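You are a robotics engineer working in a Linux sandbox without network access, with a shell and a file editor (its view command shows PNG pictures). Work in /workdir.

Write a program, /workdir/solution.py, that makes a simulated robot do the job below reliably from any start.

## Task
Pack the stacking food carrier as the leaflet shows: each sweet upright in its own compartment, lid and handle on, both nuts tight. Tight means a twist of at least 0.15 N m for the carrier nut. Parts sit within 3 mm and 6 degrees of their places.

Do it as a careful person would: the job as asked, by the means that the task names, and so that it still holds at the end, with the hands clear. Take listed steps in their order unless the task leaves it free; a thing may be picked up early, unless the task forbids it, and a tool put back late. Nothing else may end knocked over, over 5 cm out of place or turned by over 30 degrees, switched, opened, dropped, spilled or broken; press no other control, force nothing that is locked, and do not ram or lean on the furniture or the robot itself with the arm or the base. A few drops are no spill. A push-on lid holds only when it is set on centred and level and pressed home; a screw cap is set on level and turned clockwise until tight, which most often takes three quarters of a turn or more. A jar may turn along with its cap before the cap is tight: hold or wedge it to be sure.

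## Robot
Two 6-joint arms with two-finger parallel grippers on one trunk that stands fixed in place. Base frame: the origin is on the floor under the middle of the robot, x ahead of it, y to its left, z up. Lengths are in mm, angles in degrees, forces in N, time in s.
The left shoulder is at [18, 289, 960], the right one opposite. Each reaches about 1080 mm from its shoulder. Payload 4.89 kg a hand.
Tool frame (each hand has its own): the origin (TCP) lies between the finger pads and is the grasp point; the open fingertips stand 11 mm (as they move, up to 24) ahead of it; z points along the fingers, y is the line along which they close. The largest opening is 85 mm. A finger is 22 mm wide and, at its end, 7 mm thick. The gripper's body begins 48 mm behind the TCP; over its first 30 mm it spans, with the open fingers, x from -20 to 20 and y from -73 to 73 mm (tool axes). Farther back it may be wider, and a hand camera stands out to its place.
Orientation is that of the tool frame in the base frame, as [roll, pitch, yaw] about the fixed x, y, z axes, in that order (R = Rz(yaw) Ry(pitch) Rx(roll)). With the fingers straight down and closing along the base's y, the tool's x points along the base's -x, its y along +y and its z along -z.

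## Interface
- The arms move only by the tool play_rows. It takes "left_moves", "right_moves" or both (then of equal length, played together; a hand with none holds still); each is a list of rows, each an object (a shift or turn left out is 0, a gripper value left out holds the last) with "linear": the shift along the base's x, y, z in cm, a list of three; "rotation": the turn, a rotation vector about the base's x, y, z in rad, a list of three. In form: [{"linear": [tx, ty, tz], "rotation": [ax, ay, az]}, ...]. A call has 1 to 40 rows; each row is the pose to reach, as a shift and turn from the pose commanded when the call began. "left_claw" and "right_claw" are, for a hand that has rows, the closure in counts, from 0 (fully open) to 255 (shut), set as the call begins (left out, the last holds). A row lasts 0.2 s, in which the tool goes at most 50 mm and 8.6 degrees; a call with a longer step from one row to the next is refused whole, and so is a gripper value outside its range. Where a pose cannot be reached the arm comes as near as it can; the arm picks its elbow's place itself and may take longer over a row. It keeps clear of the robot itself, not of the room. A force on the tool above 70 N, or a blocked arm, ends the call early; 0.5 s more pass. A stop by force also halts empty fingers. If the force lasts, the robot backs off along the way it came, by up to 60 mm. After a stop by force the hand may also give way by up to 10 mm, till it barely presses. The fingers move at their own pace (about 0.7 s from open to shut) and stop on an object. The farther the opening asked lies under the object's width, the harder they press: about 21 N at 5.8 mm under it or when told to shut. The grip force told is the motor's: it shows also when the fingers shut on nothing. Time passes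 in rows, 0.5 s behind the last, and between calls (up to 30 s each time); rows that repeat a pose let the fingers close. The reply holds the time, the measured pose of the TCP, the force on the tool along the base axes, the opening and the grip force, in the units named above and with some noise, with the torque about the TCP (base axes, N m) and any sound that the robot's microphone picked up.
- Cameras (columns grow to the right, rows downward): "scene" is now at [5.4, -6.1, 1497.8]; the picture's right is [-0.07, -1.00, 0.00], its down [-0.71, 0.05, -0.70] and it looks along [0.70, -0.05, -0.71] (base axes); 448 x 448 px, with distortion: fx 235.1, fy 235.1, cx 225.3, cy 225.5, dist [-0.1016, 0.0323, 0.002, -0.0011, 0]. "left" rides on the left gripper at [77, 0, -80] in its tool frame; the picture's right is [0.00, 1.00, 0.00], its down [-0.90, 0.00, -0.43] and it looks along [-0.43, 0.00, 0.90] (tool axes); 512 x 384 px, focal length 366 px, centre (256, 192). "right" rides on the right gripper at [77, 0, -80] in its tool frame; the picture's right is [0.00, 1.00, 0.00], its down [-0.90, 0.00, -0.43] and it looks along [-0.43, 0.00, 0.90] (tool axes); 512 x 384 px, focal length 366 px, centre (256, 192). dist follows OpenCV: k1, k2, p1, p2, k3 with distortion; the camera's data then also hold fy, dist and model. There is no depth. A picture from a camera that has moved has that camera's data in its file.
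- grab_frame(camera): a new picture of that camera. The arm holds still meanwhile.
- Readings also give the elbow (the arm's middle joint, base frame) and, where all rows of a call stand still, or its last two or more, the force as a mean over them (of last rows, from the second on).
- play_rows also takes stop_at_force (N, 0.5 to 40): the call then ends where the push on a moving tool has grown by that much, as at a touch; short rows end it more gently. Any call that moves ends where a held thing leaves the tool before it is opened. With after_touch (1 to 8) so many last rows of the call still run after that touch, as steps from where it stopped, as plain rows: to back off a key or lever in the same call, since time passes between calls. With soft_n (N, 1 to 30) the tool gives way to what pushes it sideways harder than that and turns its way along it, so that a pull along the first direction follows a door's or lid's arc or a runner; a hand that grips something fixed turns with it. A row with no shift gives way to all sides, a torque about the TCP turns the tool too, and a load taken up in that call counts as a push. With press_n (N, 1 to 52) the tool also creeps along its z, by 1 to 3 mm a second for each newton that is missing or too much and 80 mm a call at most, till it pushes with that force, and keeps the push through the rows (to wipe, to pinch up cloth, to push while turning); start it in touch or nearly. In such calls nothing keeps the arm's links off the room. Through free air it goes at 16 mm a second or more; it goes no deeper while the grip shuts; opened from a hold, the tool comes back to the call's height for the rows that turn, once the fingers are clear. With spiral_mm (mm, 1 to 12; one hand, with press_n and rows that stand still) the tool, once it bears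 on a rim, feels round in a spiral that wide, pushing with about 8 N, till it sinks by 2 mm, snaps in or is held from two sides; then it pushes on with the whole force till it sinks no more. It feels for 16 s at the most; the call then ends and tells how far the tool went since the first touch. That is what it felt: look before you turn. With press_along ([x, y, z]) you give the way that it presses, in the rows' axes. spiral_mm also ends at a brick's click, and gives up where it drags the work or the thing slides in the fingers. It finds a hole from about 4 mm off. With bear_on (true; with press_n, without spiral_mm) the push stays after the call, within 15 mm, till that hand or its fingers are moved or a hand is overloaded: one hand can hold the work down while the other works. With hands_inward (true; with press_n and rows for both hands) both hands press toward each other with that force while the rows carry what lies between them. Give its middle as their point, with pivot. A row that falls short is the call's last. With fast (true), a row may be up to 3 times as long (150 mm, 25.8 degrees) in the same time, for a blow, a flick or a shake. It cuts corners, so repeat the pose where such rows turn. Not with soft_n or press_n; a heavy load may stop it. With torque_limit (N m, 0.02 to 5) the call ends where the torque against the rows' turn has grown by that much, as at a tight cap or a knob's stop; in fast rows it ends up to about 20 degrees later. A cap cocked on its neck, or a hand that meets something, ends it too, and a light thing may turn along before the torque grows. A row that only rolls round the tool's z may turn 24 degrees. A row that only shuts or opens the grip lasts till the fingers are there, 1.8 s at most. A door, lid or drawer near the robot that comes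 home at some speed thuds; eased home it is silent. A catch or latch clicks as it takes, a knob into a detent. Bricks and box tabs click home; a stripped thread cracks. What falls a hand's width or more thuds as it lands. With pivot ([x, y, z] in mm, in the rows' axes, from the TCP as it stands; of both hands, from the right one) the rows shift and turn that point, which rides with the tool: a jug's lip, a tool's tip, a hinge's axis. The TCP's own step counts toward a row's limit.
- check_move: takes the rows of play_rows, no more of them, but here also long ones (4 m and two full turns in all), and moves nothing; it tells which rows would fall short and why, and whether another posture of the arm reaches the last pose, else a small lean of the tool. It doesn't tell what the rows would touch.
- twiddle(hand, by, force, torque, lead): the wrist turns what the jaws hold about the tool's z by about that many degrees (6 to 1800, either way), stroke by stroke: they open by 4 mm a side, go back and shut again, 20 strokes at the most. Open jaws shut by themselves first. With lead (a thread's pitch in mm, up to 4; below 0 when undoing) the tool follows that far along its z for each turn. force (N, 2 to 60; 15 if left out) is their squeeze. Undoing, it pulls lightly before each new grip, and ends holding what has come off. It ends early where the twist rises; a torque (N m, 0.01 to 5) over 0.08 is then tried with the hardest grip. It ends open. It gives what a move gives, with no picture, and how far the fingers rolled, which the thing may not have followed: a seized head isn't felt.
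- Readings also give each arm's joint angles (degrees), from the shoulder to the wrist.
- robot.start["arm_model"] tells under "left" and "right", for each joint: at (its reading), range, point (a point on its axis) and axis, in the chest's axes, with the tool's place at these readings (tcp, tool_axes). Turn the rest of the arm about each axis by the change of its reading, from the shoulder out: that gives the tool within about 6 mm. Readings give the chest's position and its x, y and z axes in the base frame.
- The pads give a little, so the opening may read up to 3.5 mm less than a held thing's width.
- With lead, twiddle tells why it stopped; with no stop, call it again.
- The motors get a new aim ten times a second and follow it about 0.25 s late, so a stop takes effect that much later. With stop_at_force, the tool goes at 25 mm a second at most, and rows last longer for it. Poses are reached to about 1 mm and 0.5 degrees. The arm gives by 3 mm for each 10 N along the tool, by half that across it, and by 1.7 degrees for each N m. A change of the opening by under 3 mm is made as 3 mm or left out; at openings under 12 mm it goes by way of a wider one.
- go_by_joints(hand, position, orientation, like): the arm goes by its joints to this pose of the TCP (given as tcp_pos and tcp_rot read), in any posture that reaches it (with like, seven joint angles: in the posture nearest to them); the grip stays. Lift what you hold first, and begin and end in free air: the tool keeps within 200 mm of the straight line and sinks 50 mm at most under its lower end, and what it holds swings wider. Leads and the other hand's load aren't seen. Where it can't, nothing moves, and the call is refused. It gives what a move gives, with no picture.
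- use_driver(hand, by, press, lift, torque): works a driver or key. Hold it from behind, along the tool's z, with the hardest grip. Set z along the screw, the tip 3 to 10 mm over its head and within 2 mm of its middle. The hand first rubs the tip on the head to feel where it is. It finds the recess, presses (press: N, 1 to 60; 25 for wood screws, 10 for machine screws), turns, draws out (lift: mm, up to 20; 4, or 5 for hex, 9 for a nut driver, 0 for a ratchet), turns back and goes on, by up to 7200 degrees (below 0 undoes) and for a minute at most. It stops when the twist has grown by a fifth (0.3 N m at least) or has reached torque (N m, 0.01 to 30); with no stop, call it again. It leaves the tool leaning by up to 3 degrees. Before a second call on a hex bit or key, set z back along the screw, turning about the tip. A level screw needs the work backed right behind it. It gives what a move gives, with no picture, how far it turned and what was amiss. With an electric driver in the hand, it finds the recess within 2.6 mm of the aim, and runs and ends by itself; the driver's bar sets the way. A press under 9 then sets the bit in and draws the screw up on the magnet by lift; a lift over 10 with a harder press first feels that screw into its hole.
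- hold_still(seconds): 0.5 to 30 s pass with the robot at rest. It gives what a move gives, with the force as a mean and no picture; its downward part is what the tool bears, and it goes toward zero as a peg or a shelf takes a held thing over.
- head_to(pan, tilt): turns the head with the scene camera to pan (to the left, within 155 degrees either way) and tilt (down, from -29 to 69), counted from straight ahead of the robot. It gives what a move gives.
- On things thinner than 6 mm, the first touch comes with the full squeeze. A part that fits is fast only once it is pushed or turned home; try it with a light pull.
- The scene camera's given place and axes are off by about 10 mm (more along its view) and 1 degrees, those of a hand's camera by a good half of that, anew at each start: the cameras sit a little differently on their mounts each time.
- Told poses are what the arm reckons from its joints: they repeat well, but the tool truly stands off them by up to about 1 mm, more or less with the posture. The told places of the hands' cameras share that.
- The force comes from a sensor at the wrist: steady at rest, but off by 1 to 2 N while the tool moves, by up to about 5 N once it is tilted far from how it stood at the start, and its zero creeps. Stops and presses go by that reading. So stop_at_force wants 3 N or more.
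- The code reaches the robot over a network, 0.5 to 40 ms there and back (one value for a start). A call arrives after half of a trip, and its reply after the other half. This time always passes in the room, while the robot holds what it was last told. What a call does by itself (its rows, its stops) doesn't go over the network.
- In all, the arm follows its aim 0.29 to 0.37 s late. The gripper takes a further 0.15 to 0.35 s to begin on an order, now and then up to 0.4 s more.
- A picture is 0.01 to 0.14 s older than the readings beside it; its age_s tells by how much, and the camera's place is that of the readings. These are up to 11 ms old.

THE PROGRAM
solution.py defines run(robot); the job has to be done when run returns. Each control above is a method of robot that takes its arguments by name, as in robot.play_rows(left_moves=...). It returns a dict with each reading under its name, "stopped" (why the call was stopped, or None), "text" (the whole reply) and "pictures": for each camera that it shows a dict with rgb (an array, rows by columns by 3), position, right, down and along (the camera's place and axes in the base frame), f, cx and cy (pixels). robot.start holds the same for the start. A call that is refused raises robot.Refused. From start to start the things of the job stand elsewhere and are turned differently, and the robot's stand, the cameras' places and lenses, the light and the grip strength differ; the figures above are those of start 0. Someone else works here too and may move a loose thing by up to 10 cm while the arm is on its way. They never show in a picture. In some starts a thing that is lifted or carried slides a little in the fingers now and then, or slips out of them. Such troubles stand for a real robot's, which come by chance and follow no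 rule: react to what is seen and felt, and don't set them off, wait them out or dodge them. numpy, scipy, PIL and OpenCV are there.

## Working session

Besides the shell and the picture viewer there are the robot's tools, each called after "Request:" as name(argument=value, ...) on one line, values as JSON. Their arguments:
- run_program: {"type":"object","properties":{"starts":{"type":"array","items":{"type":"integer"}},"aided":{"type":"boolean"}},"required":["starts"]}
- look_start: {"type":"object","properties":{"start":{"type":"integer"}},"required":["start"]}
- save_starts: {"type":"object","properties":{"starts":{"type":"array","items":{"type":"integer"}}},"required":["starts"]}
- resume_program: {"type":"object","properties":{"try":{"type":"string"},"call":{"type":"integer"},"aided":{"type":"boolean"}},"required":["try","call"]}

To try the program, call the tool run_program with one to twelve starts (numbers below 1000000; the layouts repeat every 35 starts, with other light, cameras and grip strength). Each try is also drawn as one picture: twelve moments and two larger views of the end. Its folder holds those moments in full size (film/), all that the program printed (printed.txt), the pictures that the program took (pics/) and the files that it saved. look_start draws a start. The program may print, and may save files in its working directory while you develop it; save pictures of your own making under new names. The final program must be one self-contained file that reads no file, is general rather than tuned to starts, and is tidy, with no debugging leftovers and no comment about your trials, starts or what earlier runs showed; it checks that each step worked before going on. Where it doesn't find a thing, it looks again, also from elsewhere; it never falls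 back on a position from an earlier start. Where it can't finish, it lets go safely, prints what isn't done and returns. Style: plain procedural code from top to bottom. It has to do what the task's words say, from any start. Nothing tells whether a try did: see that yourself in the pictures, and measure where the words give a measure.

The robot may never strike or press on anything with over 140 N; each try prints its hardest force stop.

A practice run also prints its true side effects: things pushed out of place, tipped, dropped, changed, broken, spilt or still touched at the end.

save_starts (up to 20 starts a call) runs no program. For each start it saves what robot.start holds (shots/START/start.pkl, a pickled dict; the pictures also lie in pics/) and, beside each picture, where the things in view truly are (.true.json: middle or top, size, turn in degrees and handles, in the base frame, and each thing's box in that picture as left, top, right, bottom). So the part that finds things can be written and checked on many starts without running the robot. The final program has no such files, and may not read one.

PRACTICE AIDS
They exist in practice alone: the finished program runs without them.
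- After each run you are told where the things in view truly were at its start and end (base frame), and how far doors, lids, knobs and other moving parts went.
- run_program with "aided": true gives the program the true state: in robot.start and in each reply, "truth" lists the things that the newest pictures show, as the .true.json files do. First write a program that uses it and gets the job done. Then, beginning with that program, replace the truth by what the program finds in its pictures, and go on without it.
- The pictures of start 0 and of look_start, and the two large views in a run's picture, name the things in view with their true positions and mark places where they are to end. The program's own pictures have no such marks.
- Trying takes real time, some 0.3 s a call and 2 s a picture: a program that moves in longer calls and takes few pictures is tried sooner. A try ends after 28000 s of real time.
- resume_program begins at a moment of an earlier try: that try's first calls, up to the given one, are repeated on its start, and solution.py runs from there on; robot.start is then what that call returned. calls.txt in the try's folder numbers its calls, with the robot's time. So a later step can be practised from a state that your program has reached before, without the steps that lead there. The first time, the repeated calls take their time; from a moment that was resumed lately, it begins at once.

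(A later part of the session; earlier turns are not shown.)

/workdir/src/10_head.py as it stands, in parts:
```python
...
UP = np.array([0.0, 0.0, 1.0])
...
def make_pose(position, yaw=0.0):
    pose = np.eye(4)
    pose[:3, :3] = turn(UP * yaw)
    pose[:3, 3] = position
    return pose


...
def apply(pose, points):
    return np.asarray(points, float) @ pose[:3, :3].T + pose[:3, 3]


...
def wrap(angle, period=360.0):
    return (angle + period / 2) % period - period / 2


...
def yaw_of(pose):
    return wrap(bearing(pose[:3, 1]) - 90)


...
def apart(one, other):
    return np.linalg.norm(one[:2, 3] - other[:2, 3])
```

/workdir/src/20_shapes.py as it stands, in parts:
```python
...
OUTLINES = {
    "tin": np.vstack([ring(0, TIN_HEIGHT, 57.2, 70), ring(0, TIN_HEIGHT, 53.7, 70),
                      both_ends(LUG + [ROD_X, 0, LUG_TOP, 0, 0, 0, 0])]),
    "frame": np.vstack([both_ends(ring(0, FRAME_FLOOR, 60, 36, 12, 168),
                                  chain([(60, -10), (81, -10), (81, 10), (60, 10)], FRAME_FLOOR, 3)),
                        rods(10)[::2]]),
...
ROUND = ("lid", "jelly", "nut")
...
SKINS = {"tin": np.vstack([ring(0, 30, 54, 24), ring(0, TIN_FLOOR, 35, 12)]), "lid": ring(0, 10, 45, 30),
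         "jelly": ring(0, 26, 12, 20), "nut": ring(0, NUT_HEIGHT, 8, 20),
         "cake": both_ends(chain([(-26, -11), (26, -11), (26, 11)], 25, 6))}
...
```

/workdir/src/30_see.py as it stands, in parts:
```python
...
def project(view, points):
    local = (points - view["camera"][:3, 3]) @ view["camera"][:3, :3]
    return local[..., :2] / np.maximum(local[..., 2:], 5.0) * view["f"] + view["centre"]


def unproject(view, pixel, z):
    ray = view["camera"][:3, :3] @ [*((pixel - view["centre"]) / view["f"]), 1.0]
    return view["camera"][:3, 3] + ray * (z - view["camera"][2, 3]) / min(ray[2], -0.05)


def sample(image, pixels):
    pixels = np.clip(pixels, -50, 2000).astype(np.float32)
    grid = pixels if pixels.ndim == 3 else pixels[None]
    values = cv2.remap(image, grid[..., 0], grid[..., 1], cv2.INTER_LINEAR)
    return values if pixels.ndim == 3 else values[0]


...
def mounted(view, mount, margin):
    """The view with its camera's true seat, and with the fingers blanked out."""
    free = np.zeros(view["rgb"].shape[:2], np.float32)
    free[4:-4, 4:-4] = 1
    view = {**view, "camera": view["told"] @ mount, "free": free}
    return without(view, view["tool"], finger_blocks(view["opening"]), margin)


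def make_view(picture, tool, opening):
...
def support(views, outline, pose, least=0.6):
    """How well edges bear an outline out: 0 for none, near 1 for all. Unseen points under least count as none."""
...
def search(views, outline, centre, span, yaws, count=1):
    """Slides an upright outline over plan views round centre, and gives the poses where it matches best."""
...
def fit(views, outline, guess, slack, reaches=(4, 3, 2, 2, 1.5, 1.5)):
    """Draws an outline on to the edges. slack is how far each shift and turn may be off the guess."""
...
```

```bash
cd /workdir && cat tmp/sheet.py tmp/t1.py; cat runs/010_start*/printed.txt; ls runs/010_start1/pics runs/010_start1; python -c "
import json
print(json.dumps(json.load(open('shots/0/pics/000_scene.true.json')))[:3000])" 2>/dev/null || ls shots/0 shots/0/pics
```

```text
import sys,cv2,numpy as np,glob
# sheet.py out scale cols files...
out,sc,cols=sys.argv[1],float(sys.argv[2]),int(sys.argv[3])
ims=[]
for f in sys.argv[4:]:
    im=cv2.imread(f)
    if 'scene' not in f and 'film' not in f: im=im[::-1,::-1]
    if im.shape[:2]!=(384,512):
        k=min(384/im.shape[0],512/im.shape[1]); t=cv2.resize(im,None,fx=k,fy=k); im=np.zeros((384,512,3),np.uint8); im[:t.shape[0],:t.shape[1]]=t
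    im=cv2.resize(im,None,fx=sc,fy=sc,interpolation=cv2.INTER_CUBIC if sc>1 else cv2.INTER_AREA).copy()
    cv2.putText(im,f.split('/')[-1][:-4],(3,14),0,0.5,(0,255,255),1)
    ims.append(im)
while len(ims)%cols: ims.append(np.zeros_like(ims[0]))
cv2.imwrite(out,np.vstack([np.hstack(ims[i:i+cols]) for i in range(0,len(ims),cols)]))
import pickle,json,time,collections,sys
for f in('10_head','20_shapes','30_see'): exec(open(f'/workdir/src/{f}.py').read())
np.set_printoptions(precision=2,suppress=True,linewidth=200)
C=pickle.load(open('/workdir/tmp/corr0.pkl','rb'));SH=pickle.load(open('/workdir/runs/006_start0/shots.pkl','rb'))
def V(p):
    t=make_pose(p['tcp'][p['hand']][0]);t[:3,:3]=p['tcp'][p['hand']][1]
    return mounted(make_view(p,t,p['width'][p['hand']]),nudged(np.eye(4),C[p['hand']]),5)
v=[V(p) for p in SH[:31]]
def scan(name,vs,mk,vals,g):
    for a in vals:
        o=mk(a);P=fit(vs,o,g,[9,9,9,0,0,3]);print(name,a,P[:3,3],round(yaw_of(P),2),round(support(vs,o,P),3),round(np.mean(np.concatenate([edge_misses(w,o,P,2)[3]**2 for w in vs])),3))
scan('nut',[v[24],v[25],v[26],v[15]],lambda r:ring(0,14,r,40),[12,12.5,13,13.5,14],make_pose([791.5,-510,720]))
scan('nuthole',[v[24],v[25],v[26],v[15]],lambda r:ring(0,14,r,20),[2.7,3,3.3,3.6],make_pose([791.5,-510,720]))
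for z in(5,7,9): scan('lid%d'%z,[v[0],v[1],v[2],v[10],v[11]],lambda r:ring(0,z,r,80),[57.5,58,58.5],make_pose([898,291,723.4]))
scan('frame',[v[27],v[28],v[29]],lambda r:FRAME,[0],make_pose([864.5,-50,720.3],1))
scan('rods',[v[27],v[28],v[29],v[30]],lambda r:rods(r),[10,100,147],make_pose([864.5,-50,720.3],1))
scan('handle',[v[21],v[22],v[23]],lambda r:HANDLE,[0],make_pose([915.5,-311,724.3],90))
scan('jelly',v[12:19],lambda z:ring(0,z,17.3,40),[22,23.5,25],make_pose([692.5,-313,724.3],90))
ims=[]
for w,c,y in((v[12],[798,-346,730],-90),(v[13],[798,-346,730],-90),(v[0],[822,229,730],-93),(v[1],[822,229,730],-93)):
    s=np.arange(-180,180,.8);g=np.dstack([*np.meshgrid(s,-s),np.zeros((len(s),)*2)]);im=sample(w['rgb'],project(w,apply(make_pose(c,y),g)))
    for k in(-160,-140,140,160): im[int((k+180)/.8),::3]=im[::3,int((k+180)/.8)]=(0,255,255)
    ims.append(im)
cv2.imwrite('/workdir/tmp/a.png',np.hstack(ims)[...,::-1])
left survey [158.6  -1.8   0.7] [1.8 0.6] None 1.9 2
left cal [ 90.4  -3.7 -98.8] [  3.7 -98.9] None 5.6 6
left cal [253.   -2.4  -0.5] [ 2.4 -0.4] None 9.3 9
left cal [93.7 -1.1 98.7] [ 1.1 98.7] None 13.0 12
left middle [ 55.3 -21.9  -0. ] [21.9  0. ] None 17.3 15
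right survey [176.3  -1.2  -0.4] [-1.2  0.3] None 22.2 19
right cal [140.9  -1.4  99.1] [ -1.4 -99.1] None 25.9 22
right cal [ 3.031e+02 -2.800e+00  1.000e-01] [-2.7  0. ] None 29.6 25
right cal [148.4  -4.  -99. ] [-4. 99.] None 33.3 28
right handle [   9.1   -1.4 -101. ] [ -1.4 101.1] None 35.4 30
right cake [ 69.6  -2.9 -89.9] [-2.9 89.9] None 36.9 31
right pink [176.3  -5.1 -87.8] [-5.1 87.7] None 38.6 34
left survey [177.7   1.5  -0.2] [-1.5 -0.2] None 2.3 3
left cal [181.8  -1.5 -98.5] [  1.6 -98.4] None 6.0 6
left cal [ 3.508e+02 -4.000e-01  1.000e-01] [0.5 0.1] None 9.6 9
left cal [189.5   1.3  98.4] [-1.2 98.3] None 13.3 12
left middle [ 73.9 -19.    0.4] [19.   0.4] None 17.6 15
right survey [156.    2.1  -0.7] [2.1 0.6] None 22.5 19
right cal [2.503e+02 1.000e-01 9.860e+01] [  0.1 -98.6] None 26.0 22
right cal [ 4.167e+02 -1.400e+00 -2.000e-01] [-1.4  0.2] None 29.6 25
right cal [255.7  -2.9 -98.6] [-2.9 98.6] None 33.3 28
right handle [109.1   1.3 -92.2] [ 1.3 92.2] None 35.4 30
right cake [196.6  -2.1 -89.4] [-2.1 89.4] None 37.0 31
right pink [267.9  -7.9 -83.6] [-7.9 83.6] None 38.7 33
left survey [348.7  44.  -12.8] [-44.1 -12.9] None 1.9 2
left cal [439.2  48.1 -97.2] [-48.  -97.2] None 5.1 6
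left cal [612.3  50.9   0. ] [-50.8   0.1] None 8.8 9
left cal [446.3  53.1  97.6] [-53.1  97.6] None 12.6 13
left middle [262.6  12.8  -1.5] [-12.8  -1.5] None 17.5 16
right survey [21.8 29.7  2.1] [29.6 -2.1] None 21.4 20
right cal [-1.9 30.6 34.5] [ 30.6 -34.5] None 23.6 22
right cal [1.12e+02 3.24e+01 1.00e-01] [32.3 -0.2] None 26.0 24
right cal [ -1.8  30.8 -72.7] [30.8 72.7] None 29.0 27
right handle [ -2.3  31.6 -70.5] [31.6 70.5] None 30.0 28
right cake [ -2.1  33.  -66.8] [33.  66.9] None 31.2 30
right nut [ 15.8  31.6 -21.5] [31.6 21.5] None 34.2 33
runs/010_start1:
calls.txt
film
film.png
pics
printed.txt
shots.pkl
solution.py

runs/010_start1/pics:
000_left.json
000_left.png
000_right.json
000_right.png
000_scene.json
000_scene.png
002_left.json
002_left.png
005_left.json
005_left.png
007_left.json
007_left.png
010_left.json
010_left.png
012_left.json
012_left.png
016_right.json
016_right.png
019_right.json
019_right.png
021_right.json
021_right.png
024_right.json
024_right.png
026_right.json
026_right.png
028_right.json
028_right.png
031_right.json
031_right.png
{"time_s": 0.0, "things": [{"name": "carrier frame", "centre": [865.0, -50.0, 803.0], "size": [162.0, 120.0, 166.0], "yaw": -179.0, "tilt": 0, "foot_top_z": [720.0, 885.0], "box": [208, 174, 232, 221]}, {"name": "blue carrier tin", "centre": [747.0, 167.0, 746.0], "size": [160.0, 114.0, 44.0], "yaw": -48.0, "tilt": 0, "foot_top_z": [724.0, 768.0], "box": [157, 213, 187, 239]}, {"name": "yellow carrier tin", "centre": [754.0, 299.0, 746.0], "size": [160.0, 114.0, 44.0], "yaw": -48.0, "tilt": 0, "foot_top_z": [724.0, 768.0], "box": [127, 214, 159, 239]}, {"name": "white carrier tin", "centre": [890.0, 159.0, 746.0], "size": [160.0, 114.0, 44.0], "yaw": -48.0, "tilt": 0, "foot_top_z": [724.0, 768.0], "box":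 [163, 195, 189, 215]}, {"name": "carrier lid", "centre": [898.0, 291.0, 738.0], "size": [117.0, 117.0, 28.0], "yaw": -93.0, "tilt": 0, "foot_top_z": [724.0, 752.0], "box": [139, 201, 163, 215]}, {"name": "carrier handle", "centre": [916.0, -311.0, 751.0], "size": [164.0, 22.0, 55.0], "yaw": -90.0, "tilt": 0, "foot_top_z": [724.0, 779.0], "box": [254, 191, 286, 203]}, {"name": "green jelly mould", "centre": [693.0, -247.0, 738.0], "size": [36.0, 36.0, 28.0], "yaw": -90.0, "tilt": 0, "foot_top_z": [724.0, 752.0], "box": [263, 226, 271, 235]}, {"name": "green jelly mould", "centre": [693.0, -313.0, 738.0], "size": [36.0, 36.0, 28.0], "yaw": -90.0, "tilt": 0, "foot_top_z": [724.0, 752.0], "box": [277, 226, 286, 234]}, {"name": "green jelly mould", "centre": [693.0, -379.0, 738.0], "size": [36.0, 36.0, 28.0], "yaw": -90.0, "tilt": 0, "foot_top_z": [724.0, 752.0], "box": [292, 225, 300, 233]}, {"name": "green jelly mould", "centre": [693.0, -445.0, 738.0], "size": [36.0, 36.0, 28.0], "yaw": -90.0, "tilt": 0, "foot_top_z": [724.0, 752.0], "box": [306, 224, 314, 233]}, {"name": "pink jelly mould", "centre": [761.0, -247.0, 738.0], "size": [36.0, 36.0, 28.0], "yaw": -90.0, "tilt": 0, "foot_top_z": [724.0, 752.0], "box": [260, 216, 268, 225]}, {"name": "pink jelly mould", "centre": [774.0, -309.0, 738.0], "size": [36.0, 36.0, 28.0], "yaw": 83.0, "tilt": 0, "foot_top_z": [724.0, 752.0], "box": [273, 213, 281, 222]}, {"name": "pink jelly mould", "centre": [761.0, -379.0, 738.0], "size": [36.0, 36.0, 28.0], "yaw": -90.0, "tilt": 0, "foot_top_z": [724.0, 752.0], "box": [288, 214, 295, 223]}, {"name": "pink jelly mould", "centre": [861.0, -507.0, 734.0], "size": [36.0, 36.0, 28.0], "yaw": 95.0, "tilt": 0, "foot_top_z": [720.0, 748.0]}, {"name": "layer cake", "centre": [838.0, -261.0,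 737.0], "size": [60.0, 32.0, 25.0], "yaw": -90.0, "tilt": 0, "foot_top_z": [724.0, 749.0], "box": [257, 205, 270, 213]}, {"name": "layer cake", "centre": [833.0, -374.0, 737.0], "size": [60.0, 32.0, 25.0], "yaw": 37.0, "tilt": 0, "foot_top_z": [724.0, 749.0], "box": [280, 203, 294, 215]}]}
```

View /workdir/start0/pics/000_scene.png

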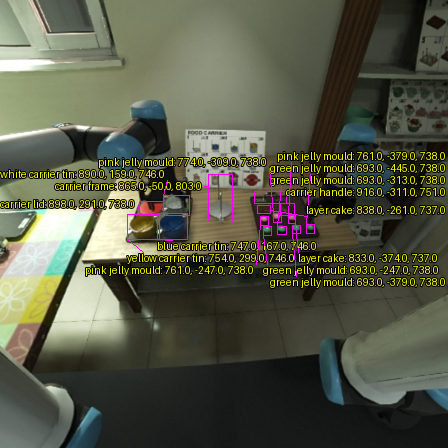

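```bash
cd /workdir && python tmp/sheet.py tmp/a.png 0.9 4 $(ls runs/010_start1/pics/*.png | grep -v 000_) && python tmp/sheet.py tmp/b.png 0.9 4 $(ls runs/010_start19/pics/*.png | grep -v 000_) && python tmp/sheet.py tmp/c.png 0.9 4 $(ls runs/010_start7/pics/*.png | grep -v 000_)
```

```text
(no output)
```

View /workdir/tmp/a.png

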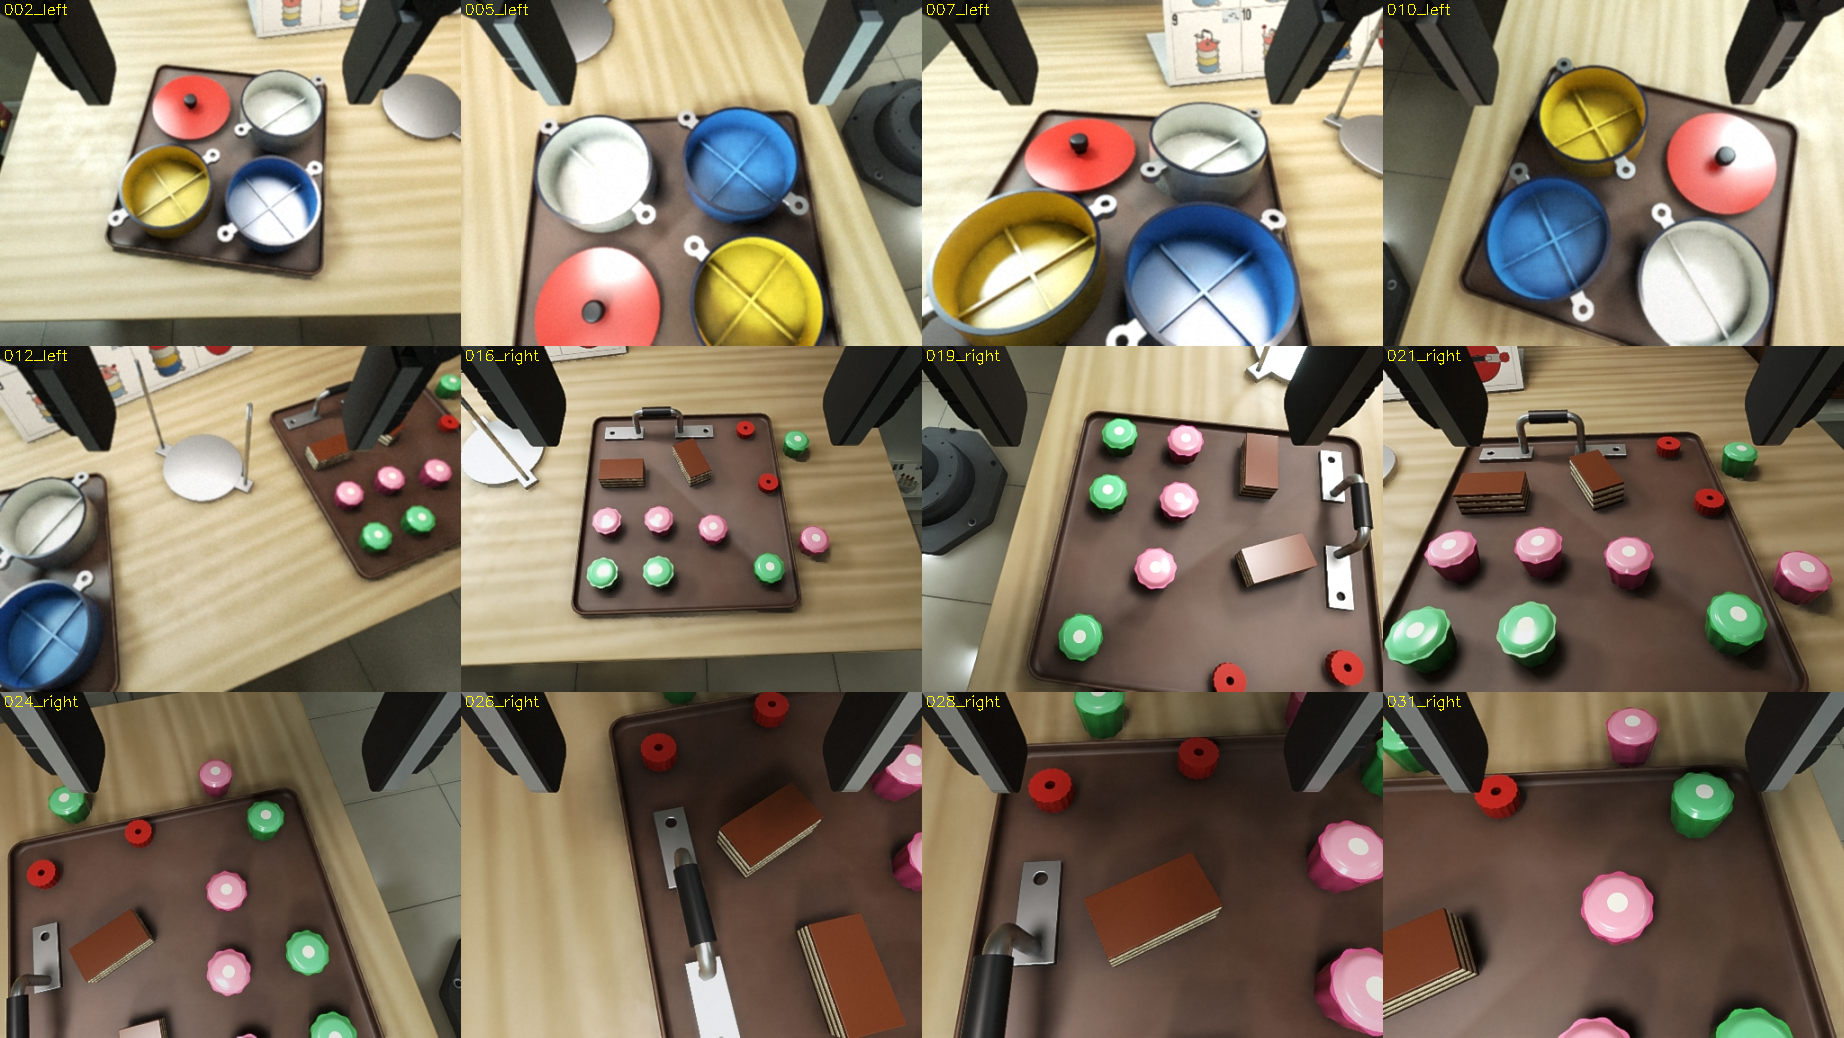

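View /workdir/tmp/c.png

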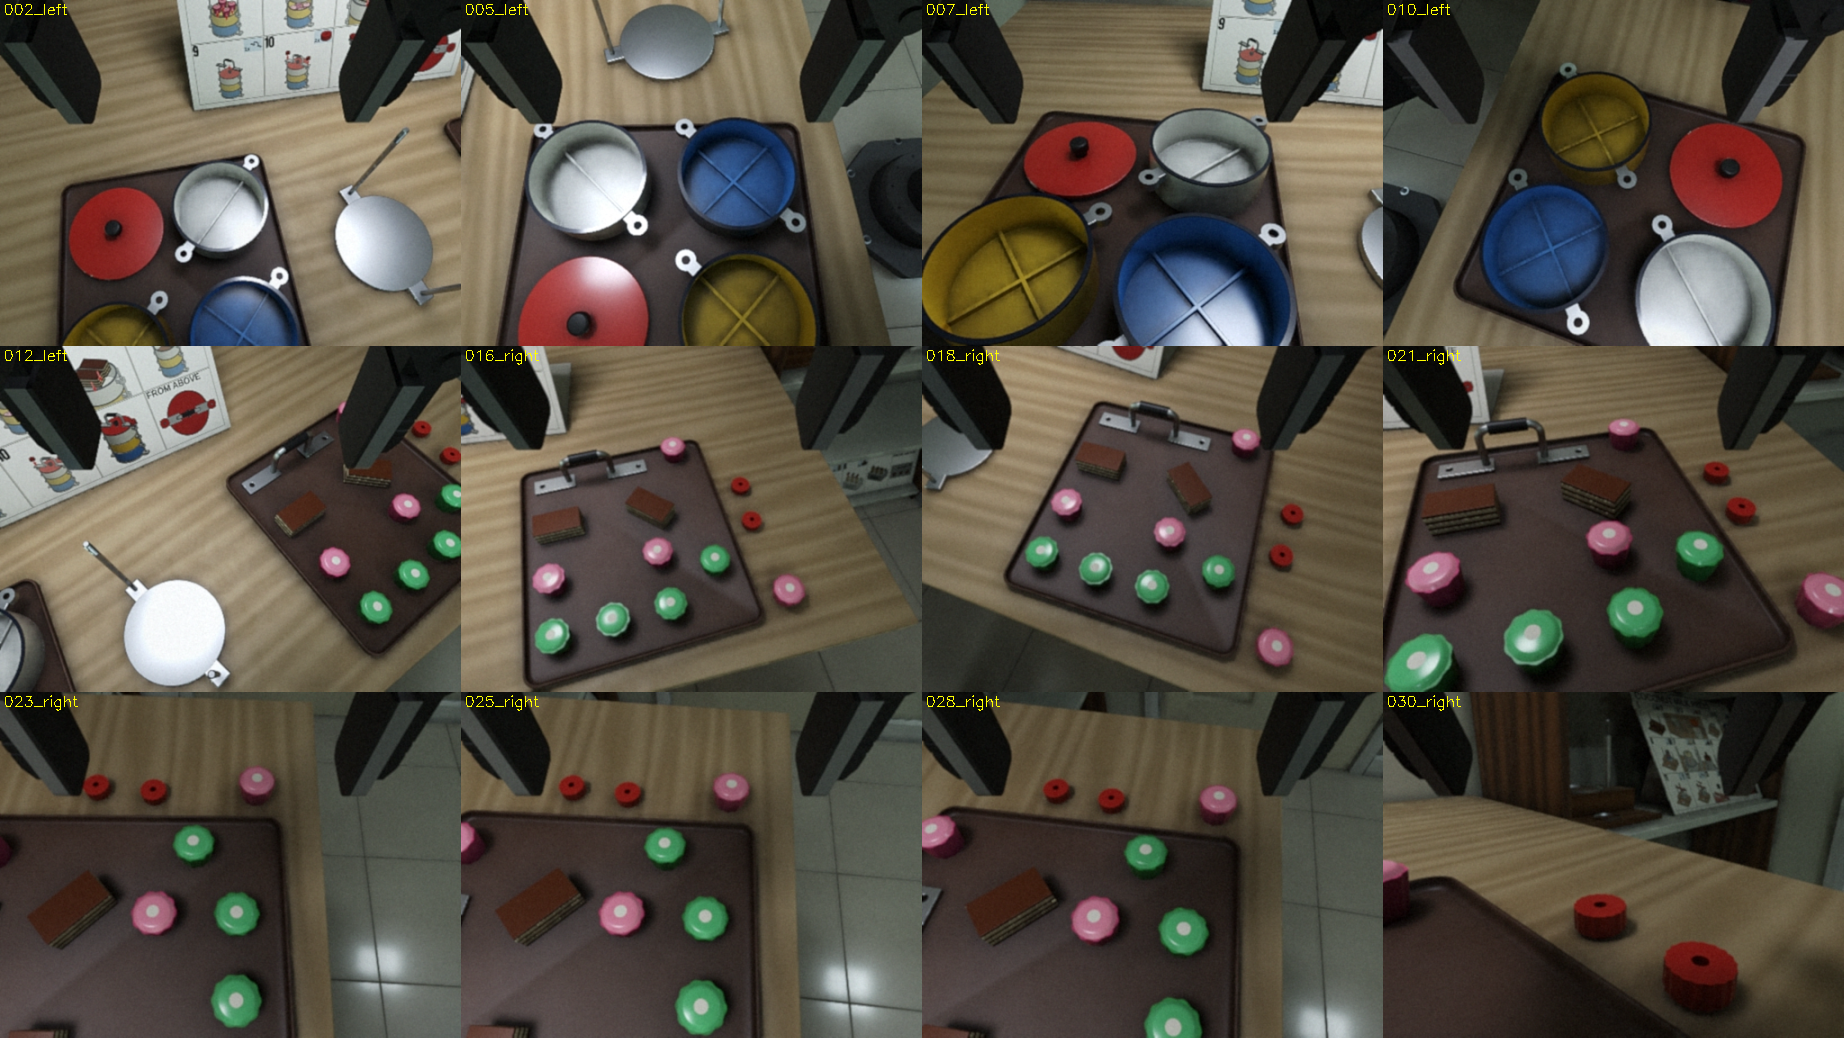

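```bash
cd /workdir && cat > tmp/t2.py <<'E'
import pickle,json,time,collections,sys
for f in('10_head','20_shapes','30_see'): exec(open(f'/workdir/src/{f}.py').read())
np.set_printoptions(precision=2,suppress=True,linewidth=200)
def kind(n):
    for k in('tray','tin','frame','lid','handle','jelly','cake','nut'):
        if k in n: return k
def load(d):
    D=pickle.load(open(d+'/shots.pkl','rb'))
    for s in D['shots']: s['view']=mounted(make_view(s['picture'],s['tool'],s['opening']),np.eye(4),28)
    T=[(t['name'],kind(t['name']),make_pose([*t['centre'][:2],t['foot_top_z'][0]],t['yaw'])) for t in D['truth'] if kind(t['name'])]
    return D['shots'],T
if __name__=='__main__':
  for d in sys.argv[1:]:
    S,T=load(d);print(d,len(T))
    sv=[s['view'] for s in S if s['tag'] in('survey','middle')]
    c=np.mean([t[2][:3,3] for t in T if t[1] in('tin','jelly','frame')],0);c=[t[2][:3,3] for t in T if t[1]=='frame'][0]*[1,1,0]+UP*723
    for k,n,st in(('tin',3,5),('frame',1,5),('lid',1,180),('handle',1,3),('jelly',8,180),('cake',2,8),('nut',2,180),('tray',2,2)):
        t0=time.time();res=[]
        for i,v in enumerate(sv):
            cc=unproject(v,v['centre'],723)
            for P in search([v],OUTLINES[k],cc,280,np.arange(0,180,st),n+6):
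                P=fit([v],OUTLINES[k],P,[9,9,3,0,0,0 if k in ROUND else 5]);s=support([v],OUTLINES[k],P)
                e=min([apart(P,t[2]) for t in T if t[1]==k] or [999])
                res.append((round(s*100),i,round(e)))
        print(' ',k,round(time.time()-t0,1),' '.join('%d/%d/%d'%r for r in sorted(res)[::-1][:2*n+5]))
E
OMP_NUM_THREADS=1 python tmp/t2.py runs/010_start{1,7,19}
```

```text
runs/010_start1 16
  tin 2.9 91/0/4 88/1/6 86/0/3 85/0/5 65/1/7 61/0/6 60/1/11 60/0/119 60/0/6 57/1/12 55/1/20
  frame 1.8 82/1/6 61/0/281 58/1/229 55/1/294 51/1/232 49/1/229 48/0/275
  lid 0.3 93/0/6 93/0/5 76/0/126 74/0/140 73/0/186 72/1/177 69/1/123
  handle 2.6 79/2/1 56/1/4 56/1/3 56/1/3 50/0/390 32/2/352 32/1/499
  jelly 0.3 95/1/3 95/1/2 93/2/3 93/1/3 92/2/3 91/2/2 73/1/3 68/2/1 67/2/1 66/2/2 62/2/2 55/2/74 52/2/86 46/2/135 45/0/461 42/0/528 42/0/485 42/0/451 41/0/532 40/2/141 39/2/9
  cake 1.0 92/2/3 87/2/3 77/1/448 77/0/432 71/1/70 71/0/623 68/2/36 65/2/73 65/2/71
  nut 0.2 94/2/999 93/2/999 66/0/999 64/2/999 64/2/999 61/0/999 59/1/999 55/0/999 54/2/999
  tray 11.3 87/2/999 86/2/999 86/0/999 85/2/999 84/2/999 77/0/999 74/2/999 74/1/999 73/1/999
runs/010_start7 18
  tin 2.9 86/0/7 78/0/6 69/0/7 59/0/9 53/1/203 51/0/15 48/0/182 48/0/10 46/0/128 45/1/6 44/0/21
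  frame 1.8 90/1/6 84/0/6 57/1/8 48/0/213 42/1/12 40/0/210 38/0/342
  lid 0.4 91/0/6 78/1/332 77/1/332 67/0/327 67/0/128 66/0/132 64/0/197
  handle 2.8 80/2/8 74/1/6 45/1/1 44/1/8 38/2/0 38/1/27 38/0/406
  jelly 0.3 96/1/7 96/1/6 96/1/6 95/2/7 95/1/6 95/1/6 93/2/8 91/2/7 84/2/8 77/2/7 71/2/10 70/2/9 65/2/11 51/1/325 48/2/68 48/0/559 45/0/387 44/2/112 43/2/3 42/1/390 42/0/356
  cake 1.2 73/2/9 71/2/8 67/1/253 65/1/365 65/1/6 64/2/69 63/2/75 61/1/76 60/2/76
  nut 0.2 86/2/8 84/2/8 65/2/163 64/2/280 64/2/132 63/2/225 62/1/297 61/2/141 60/1/267
  tray 8.0 95/0/999 91/1/999 89/0/999 82/2/999 80/2/999 77/1/999 75/1/999 73/0/999 71/1/999
runs/010_start19 16
  tin 3.3 94/0/4 93/0/5 91/0/6 80/1/2 74/1/3 73/0/1 63/1/3 60/0/6 59/1/3 59/0/9 57/0/125
  frame 1.6 71/2/3 71/2/3 66/2/5 58/1/8 58/1/3 57/2/5 57/0/379
  lid 0.3 94/0/5 83/0/137 82/0/5 78/0/137 72/0/192 64/1/425 64/1/120
  handle 2.7 84/2/2 47/1/8 44/2/5 43/2/9 40/1/284 37/0/691 36/1/323
  jelly 0.3 96/1/9 95/1/8 94/2/1 92/2/3 75/2/1 75/2/1 71/2/1 63/1/10 51/0/513 50/1/481 48/2/8 47/2/98 44/2/1 44/1/431 43/2/0 42/1/422 41/0/506 40/2/0 39/0/513 39/0/391 38/1/442
  cake 1.2 97/2/1 74/2/71 69/2/72 65/1/431 65/0/474 63/2/1 62/2/76 62/2/11 61/1/401
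  nut 0.1 88/2/999 88/2/999 68/2/999 58/2/999 55/2/999 55/1/999 54/2/999 54/1/999 53/1/999
  tray 7.7 93/2/999 84/2/999 77/2/999 77/2/999 74/2/999 73/0/999 71/0/999 68/2/999 67/2/999
```

```bash
cd /workdir && cat > tmp/t3.py <<'E'
exec(open('/workdir/tmp/t2.py').read().split("if __name__")[0])
for d in sys.argv[1:]:
    S,T=load(d);print(d);R=collections.defaultdict(list)
    for s in S:
        v=s['view']
        for n,k,P in T:
            if k not in SKINS or (sample(v['free'],project(v,apply(P,OUTLINES[k][:,:3])))).mean()<.9: continue
            P=search([v],OUTLINES[k],P[:3,3],12,[yaw_of(P)])[0];P=fit([v],OUTLINES[k],P,[9,9,3,0,0,0 if k in ROUND else 5])
            h=cv2.cvtColor(sample(v['rgb'],project(v,apply(P,SKINS[k][:,:3])))[None],cv2.COLOR_RGB2HSV)[0]
            if k in('lid','nut','cake') : h[:,0]=wrap(h[:,0])
            R[n].append(np.median(h,0))
    for n in R: print('  ',n,np.min(R[n],0),np.max(R[n],0))
E
OMP_NUM_THREADS=1 python tmp/t3.py runs/010_start{1,7,19}
```

```text
runs/010_start1
   blue carrier tin [211.32   0.1  131.34] [216.67   0.67 176.95]
   yellow carrier tin [ 45.57   0.54 141.65] [ 45.59   0.76 154.98]
   white carrier tin [ 90.42   0.06 194.1 ] [ 90.42   0.06 194.1 ]
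   carrier lid [  4.8    0.61 247.97] [  5.06   0.7  253.69]
   green jelly mould [138.73   0.34 168.69] [144.26   0.51 240.12]
   pink jelly mould [337.13   0.16 180.96] [345.22   0.35 254.19]
   layer cake [ 16.47   0.17 101.45] [ 18.36   0.74 212.85]
runs/010_start7
   white carrier tin [200.84   0.06 169.75] [200.84   0.06 169.75]
   carrier lid [  1.56   0.76 139.76] [  2.8    0.76 140.67]
   blue carrier tin [216.44   0.66  97.7 ] [216.97   0.71 108.19]
   yellow carrier tin [45.91  0.76 69.61] [45.91  0.76 69.61]
   green jelly mould [140.29   0.49 126.5 ] [143.58   0.56 171.98]
   pink jelly mould [333.73   0.3  134.73] [341.95   0.4  202.92]
   layer cake [14.63  0.52 60.1 ] [17.78  0.71 92.44]
   carrier nut [  2.21   0.81 104.53] [  2.82   0.84 128.68]
runs/010_start19
   blue carrier tin [213.83   0.4  150.54] [214.25   0.71 184.64]
   white carrier tin [181.18   0.08 128.36] [190.17   0.14 209.47]
   carrier lid [ -2.35   0.28 252.49] [ -0.47   0.41 254.78]
   pink jelly mould [338.73   0.3  116.45] [347.11   0.42 230.74]
   layer cake [16.6   0.15 52.49] [ 18.49   0.75 158.38]
   green jelly mould [134.5    0.46 129.54] [144.04   0.55 184.7 ]
```

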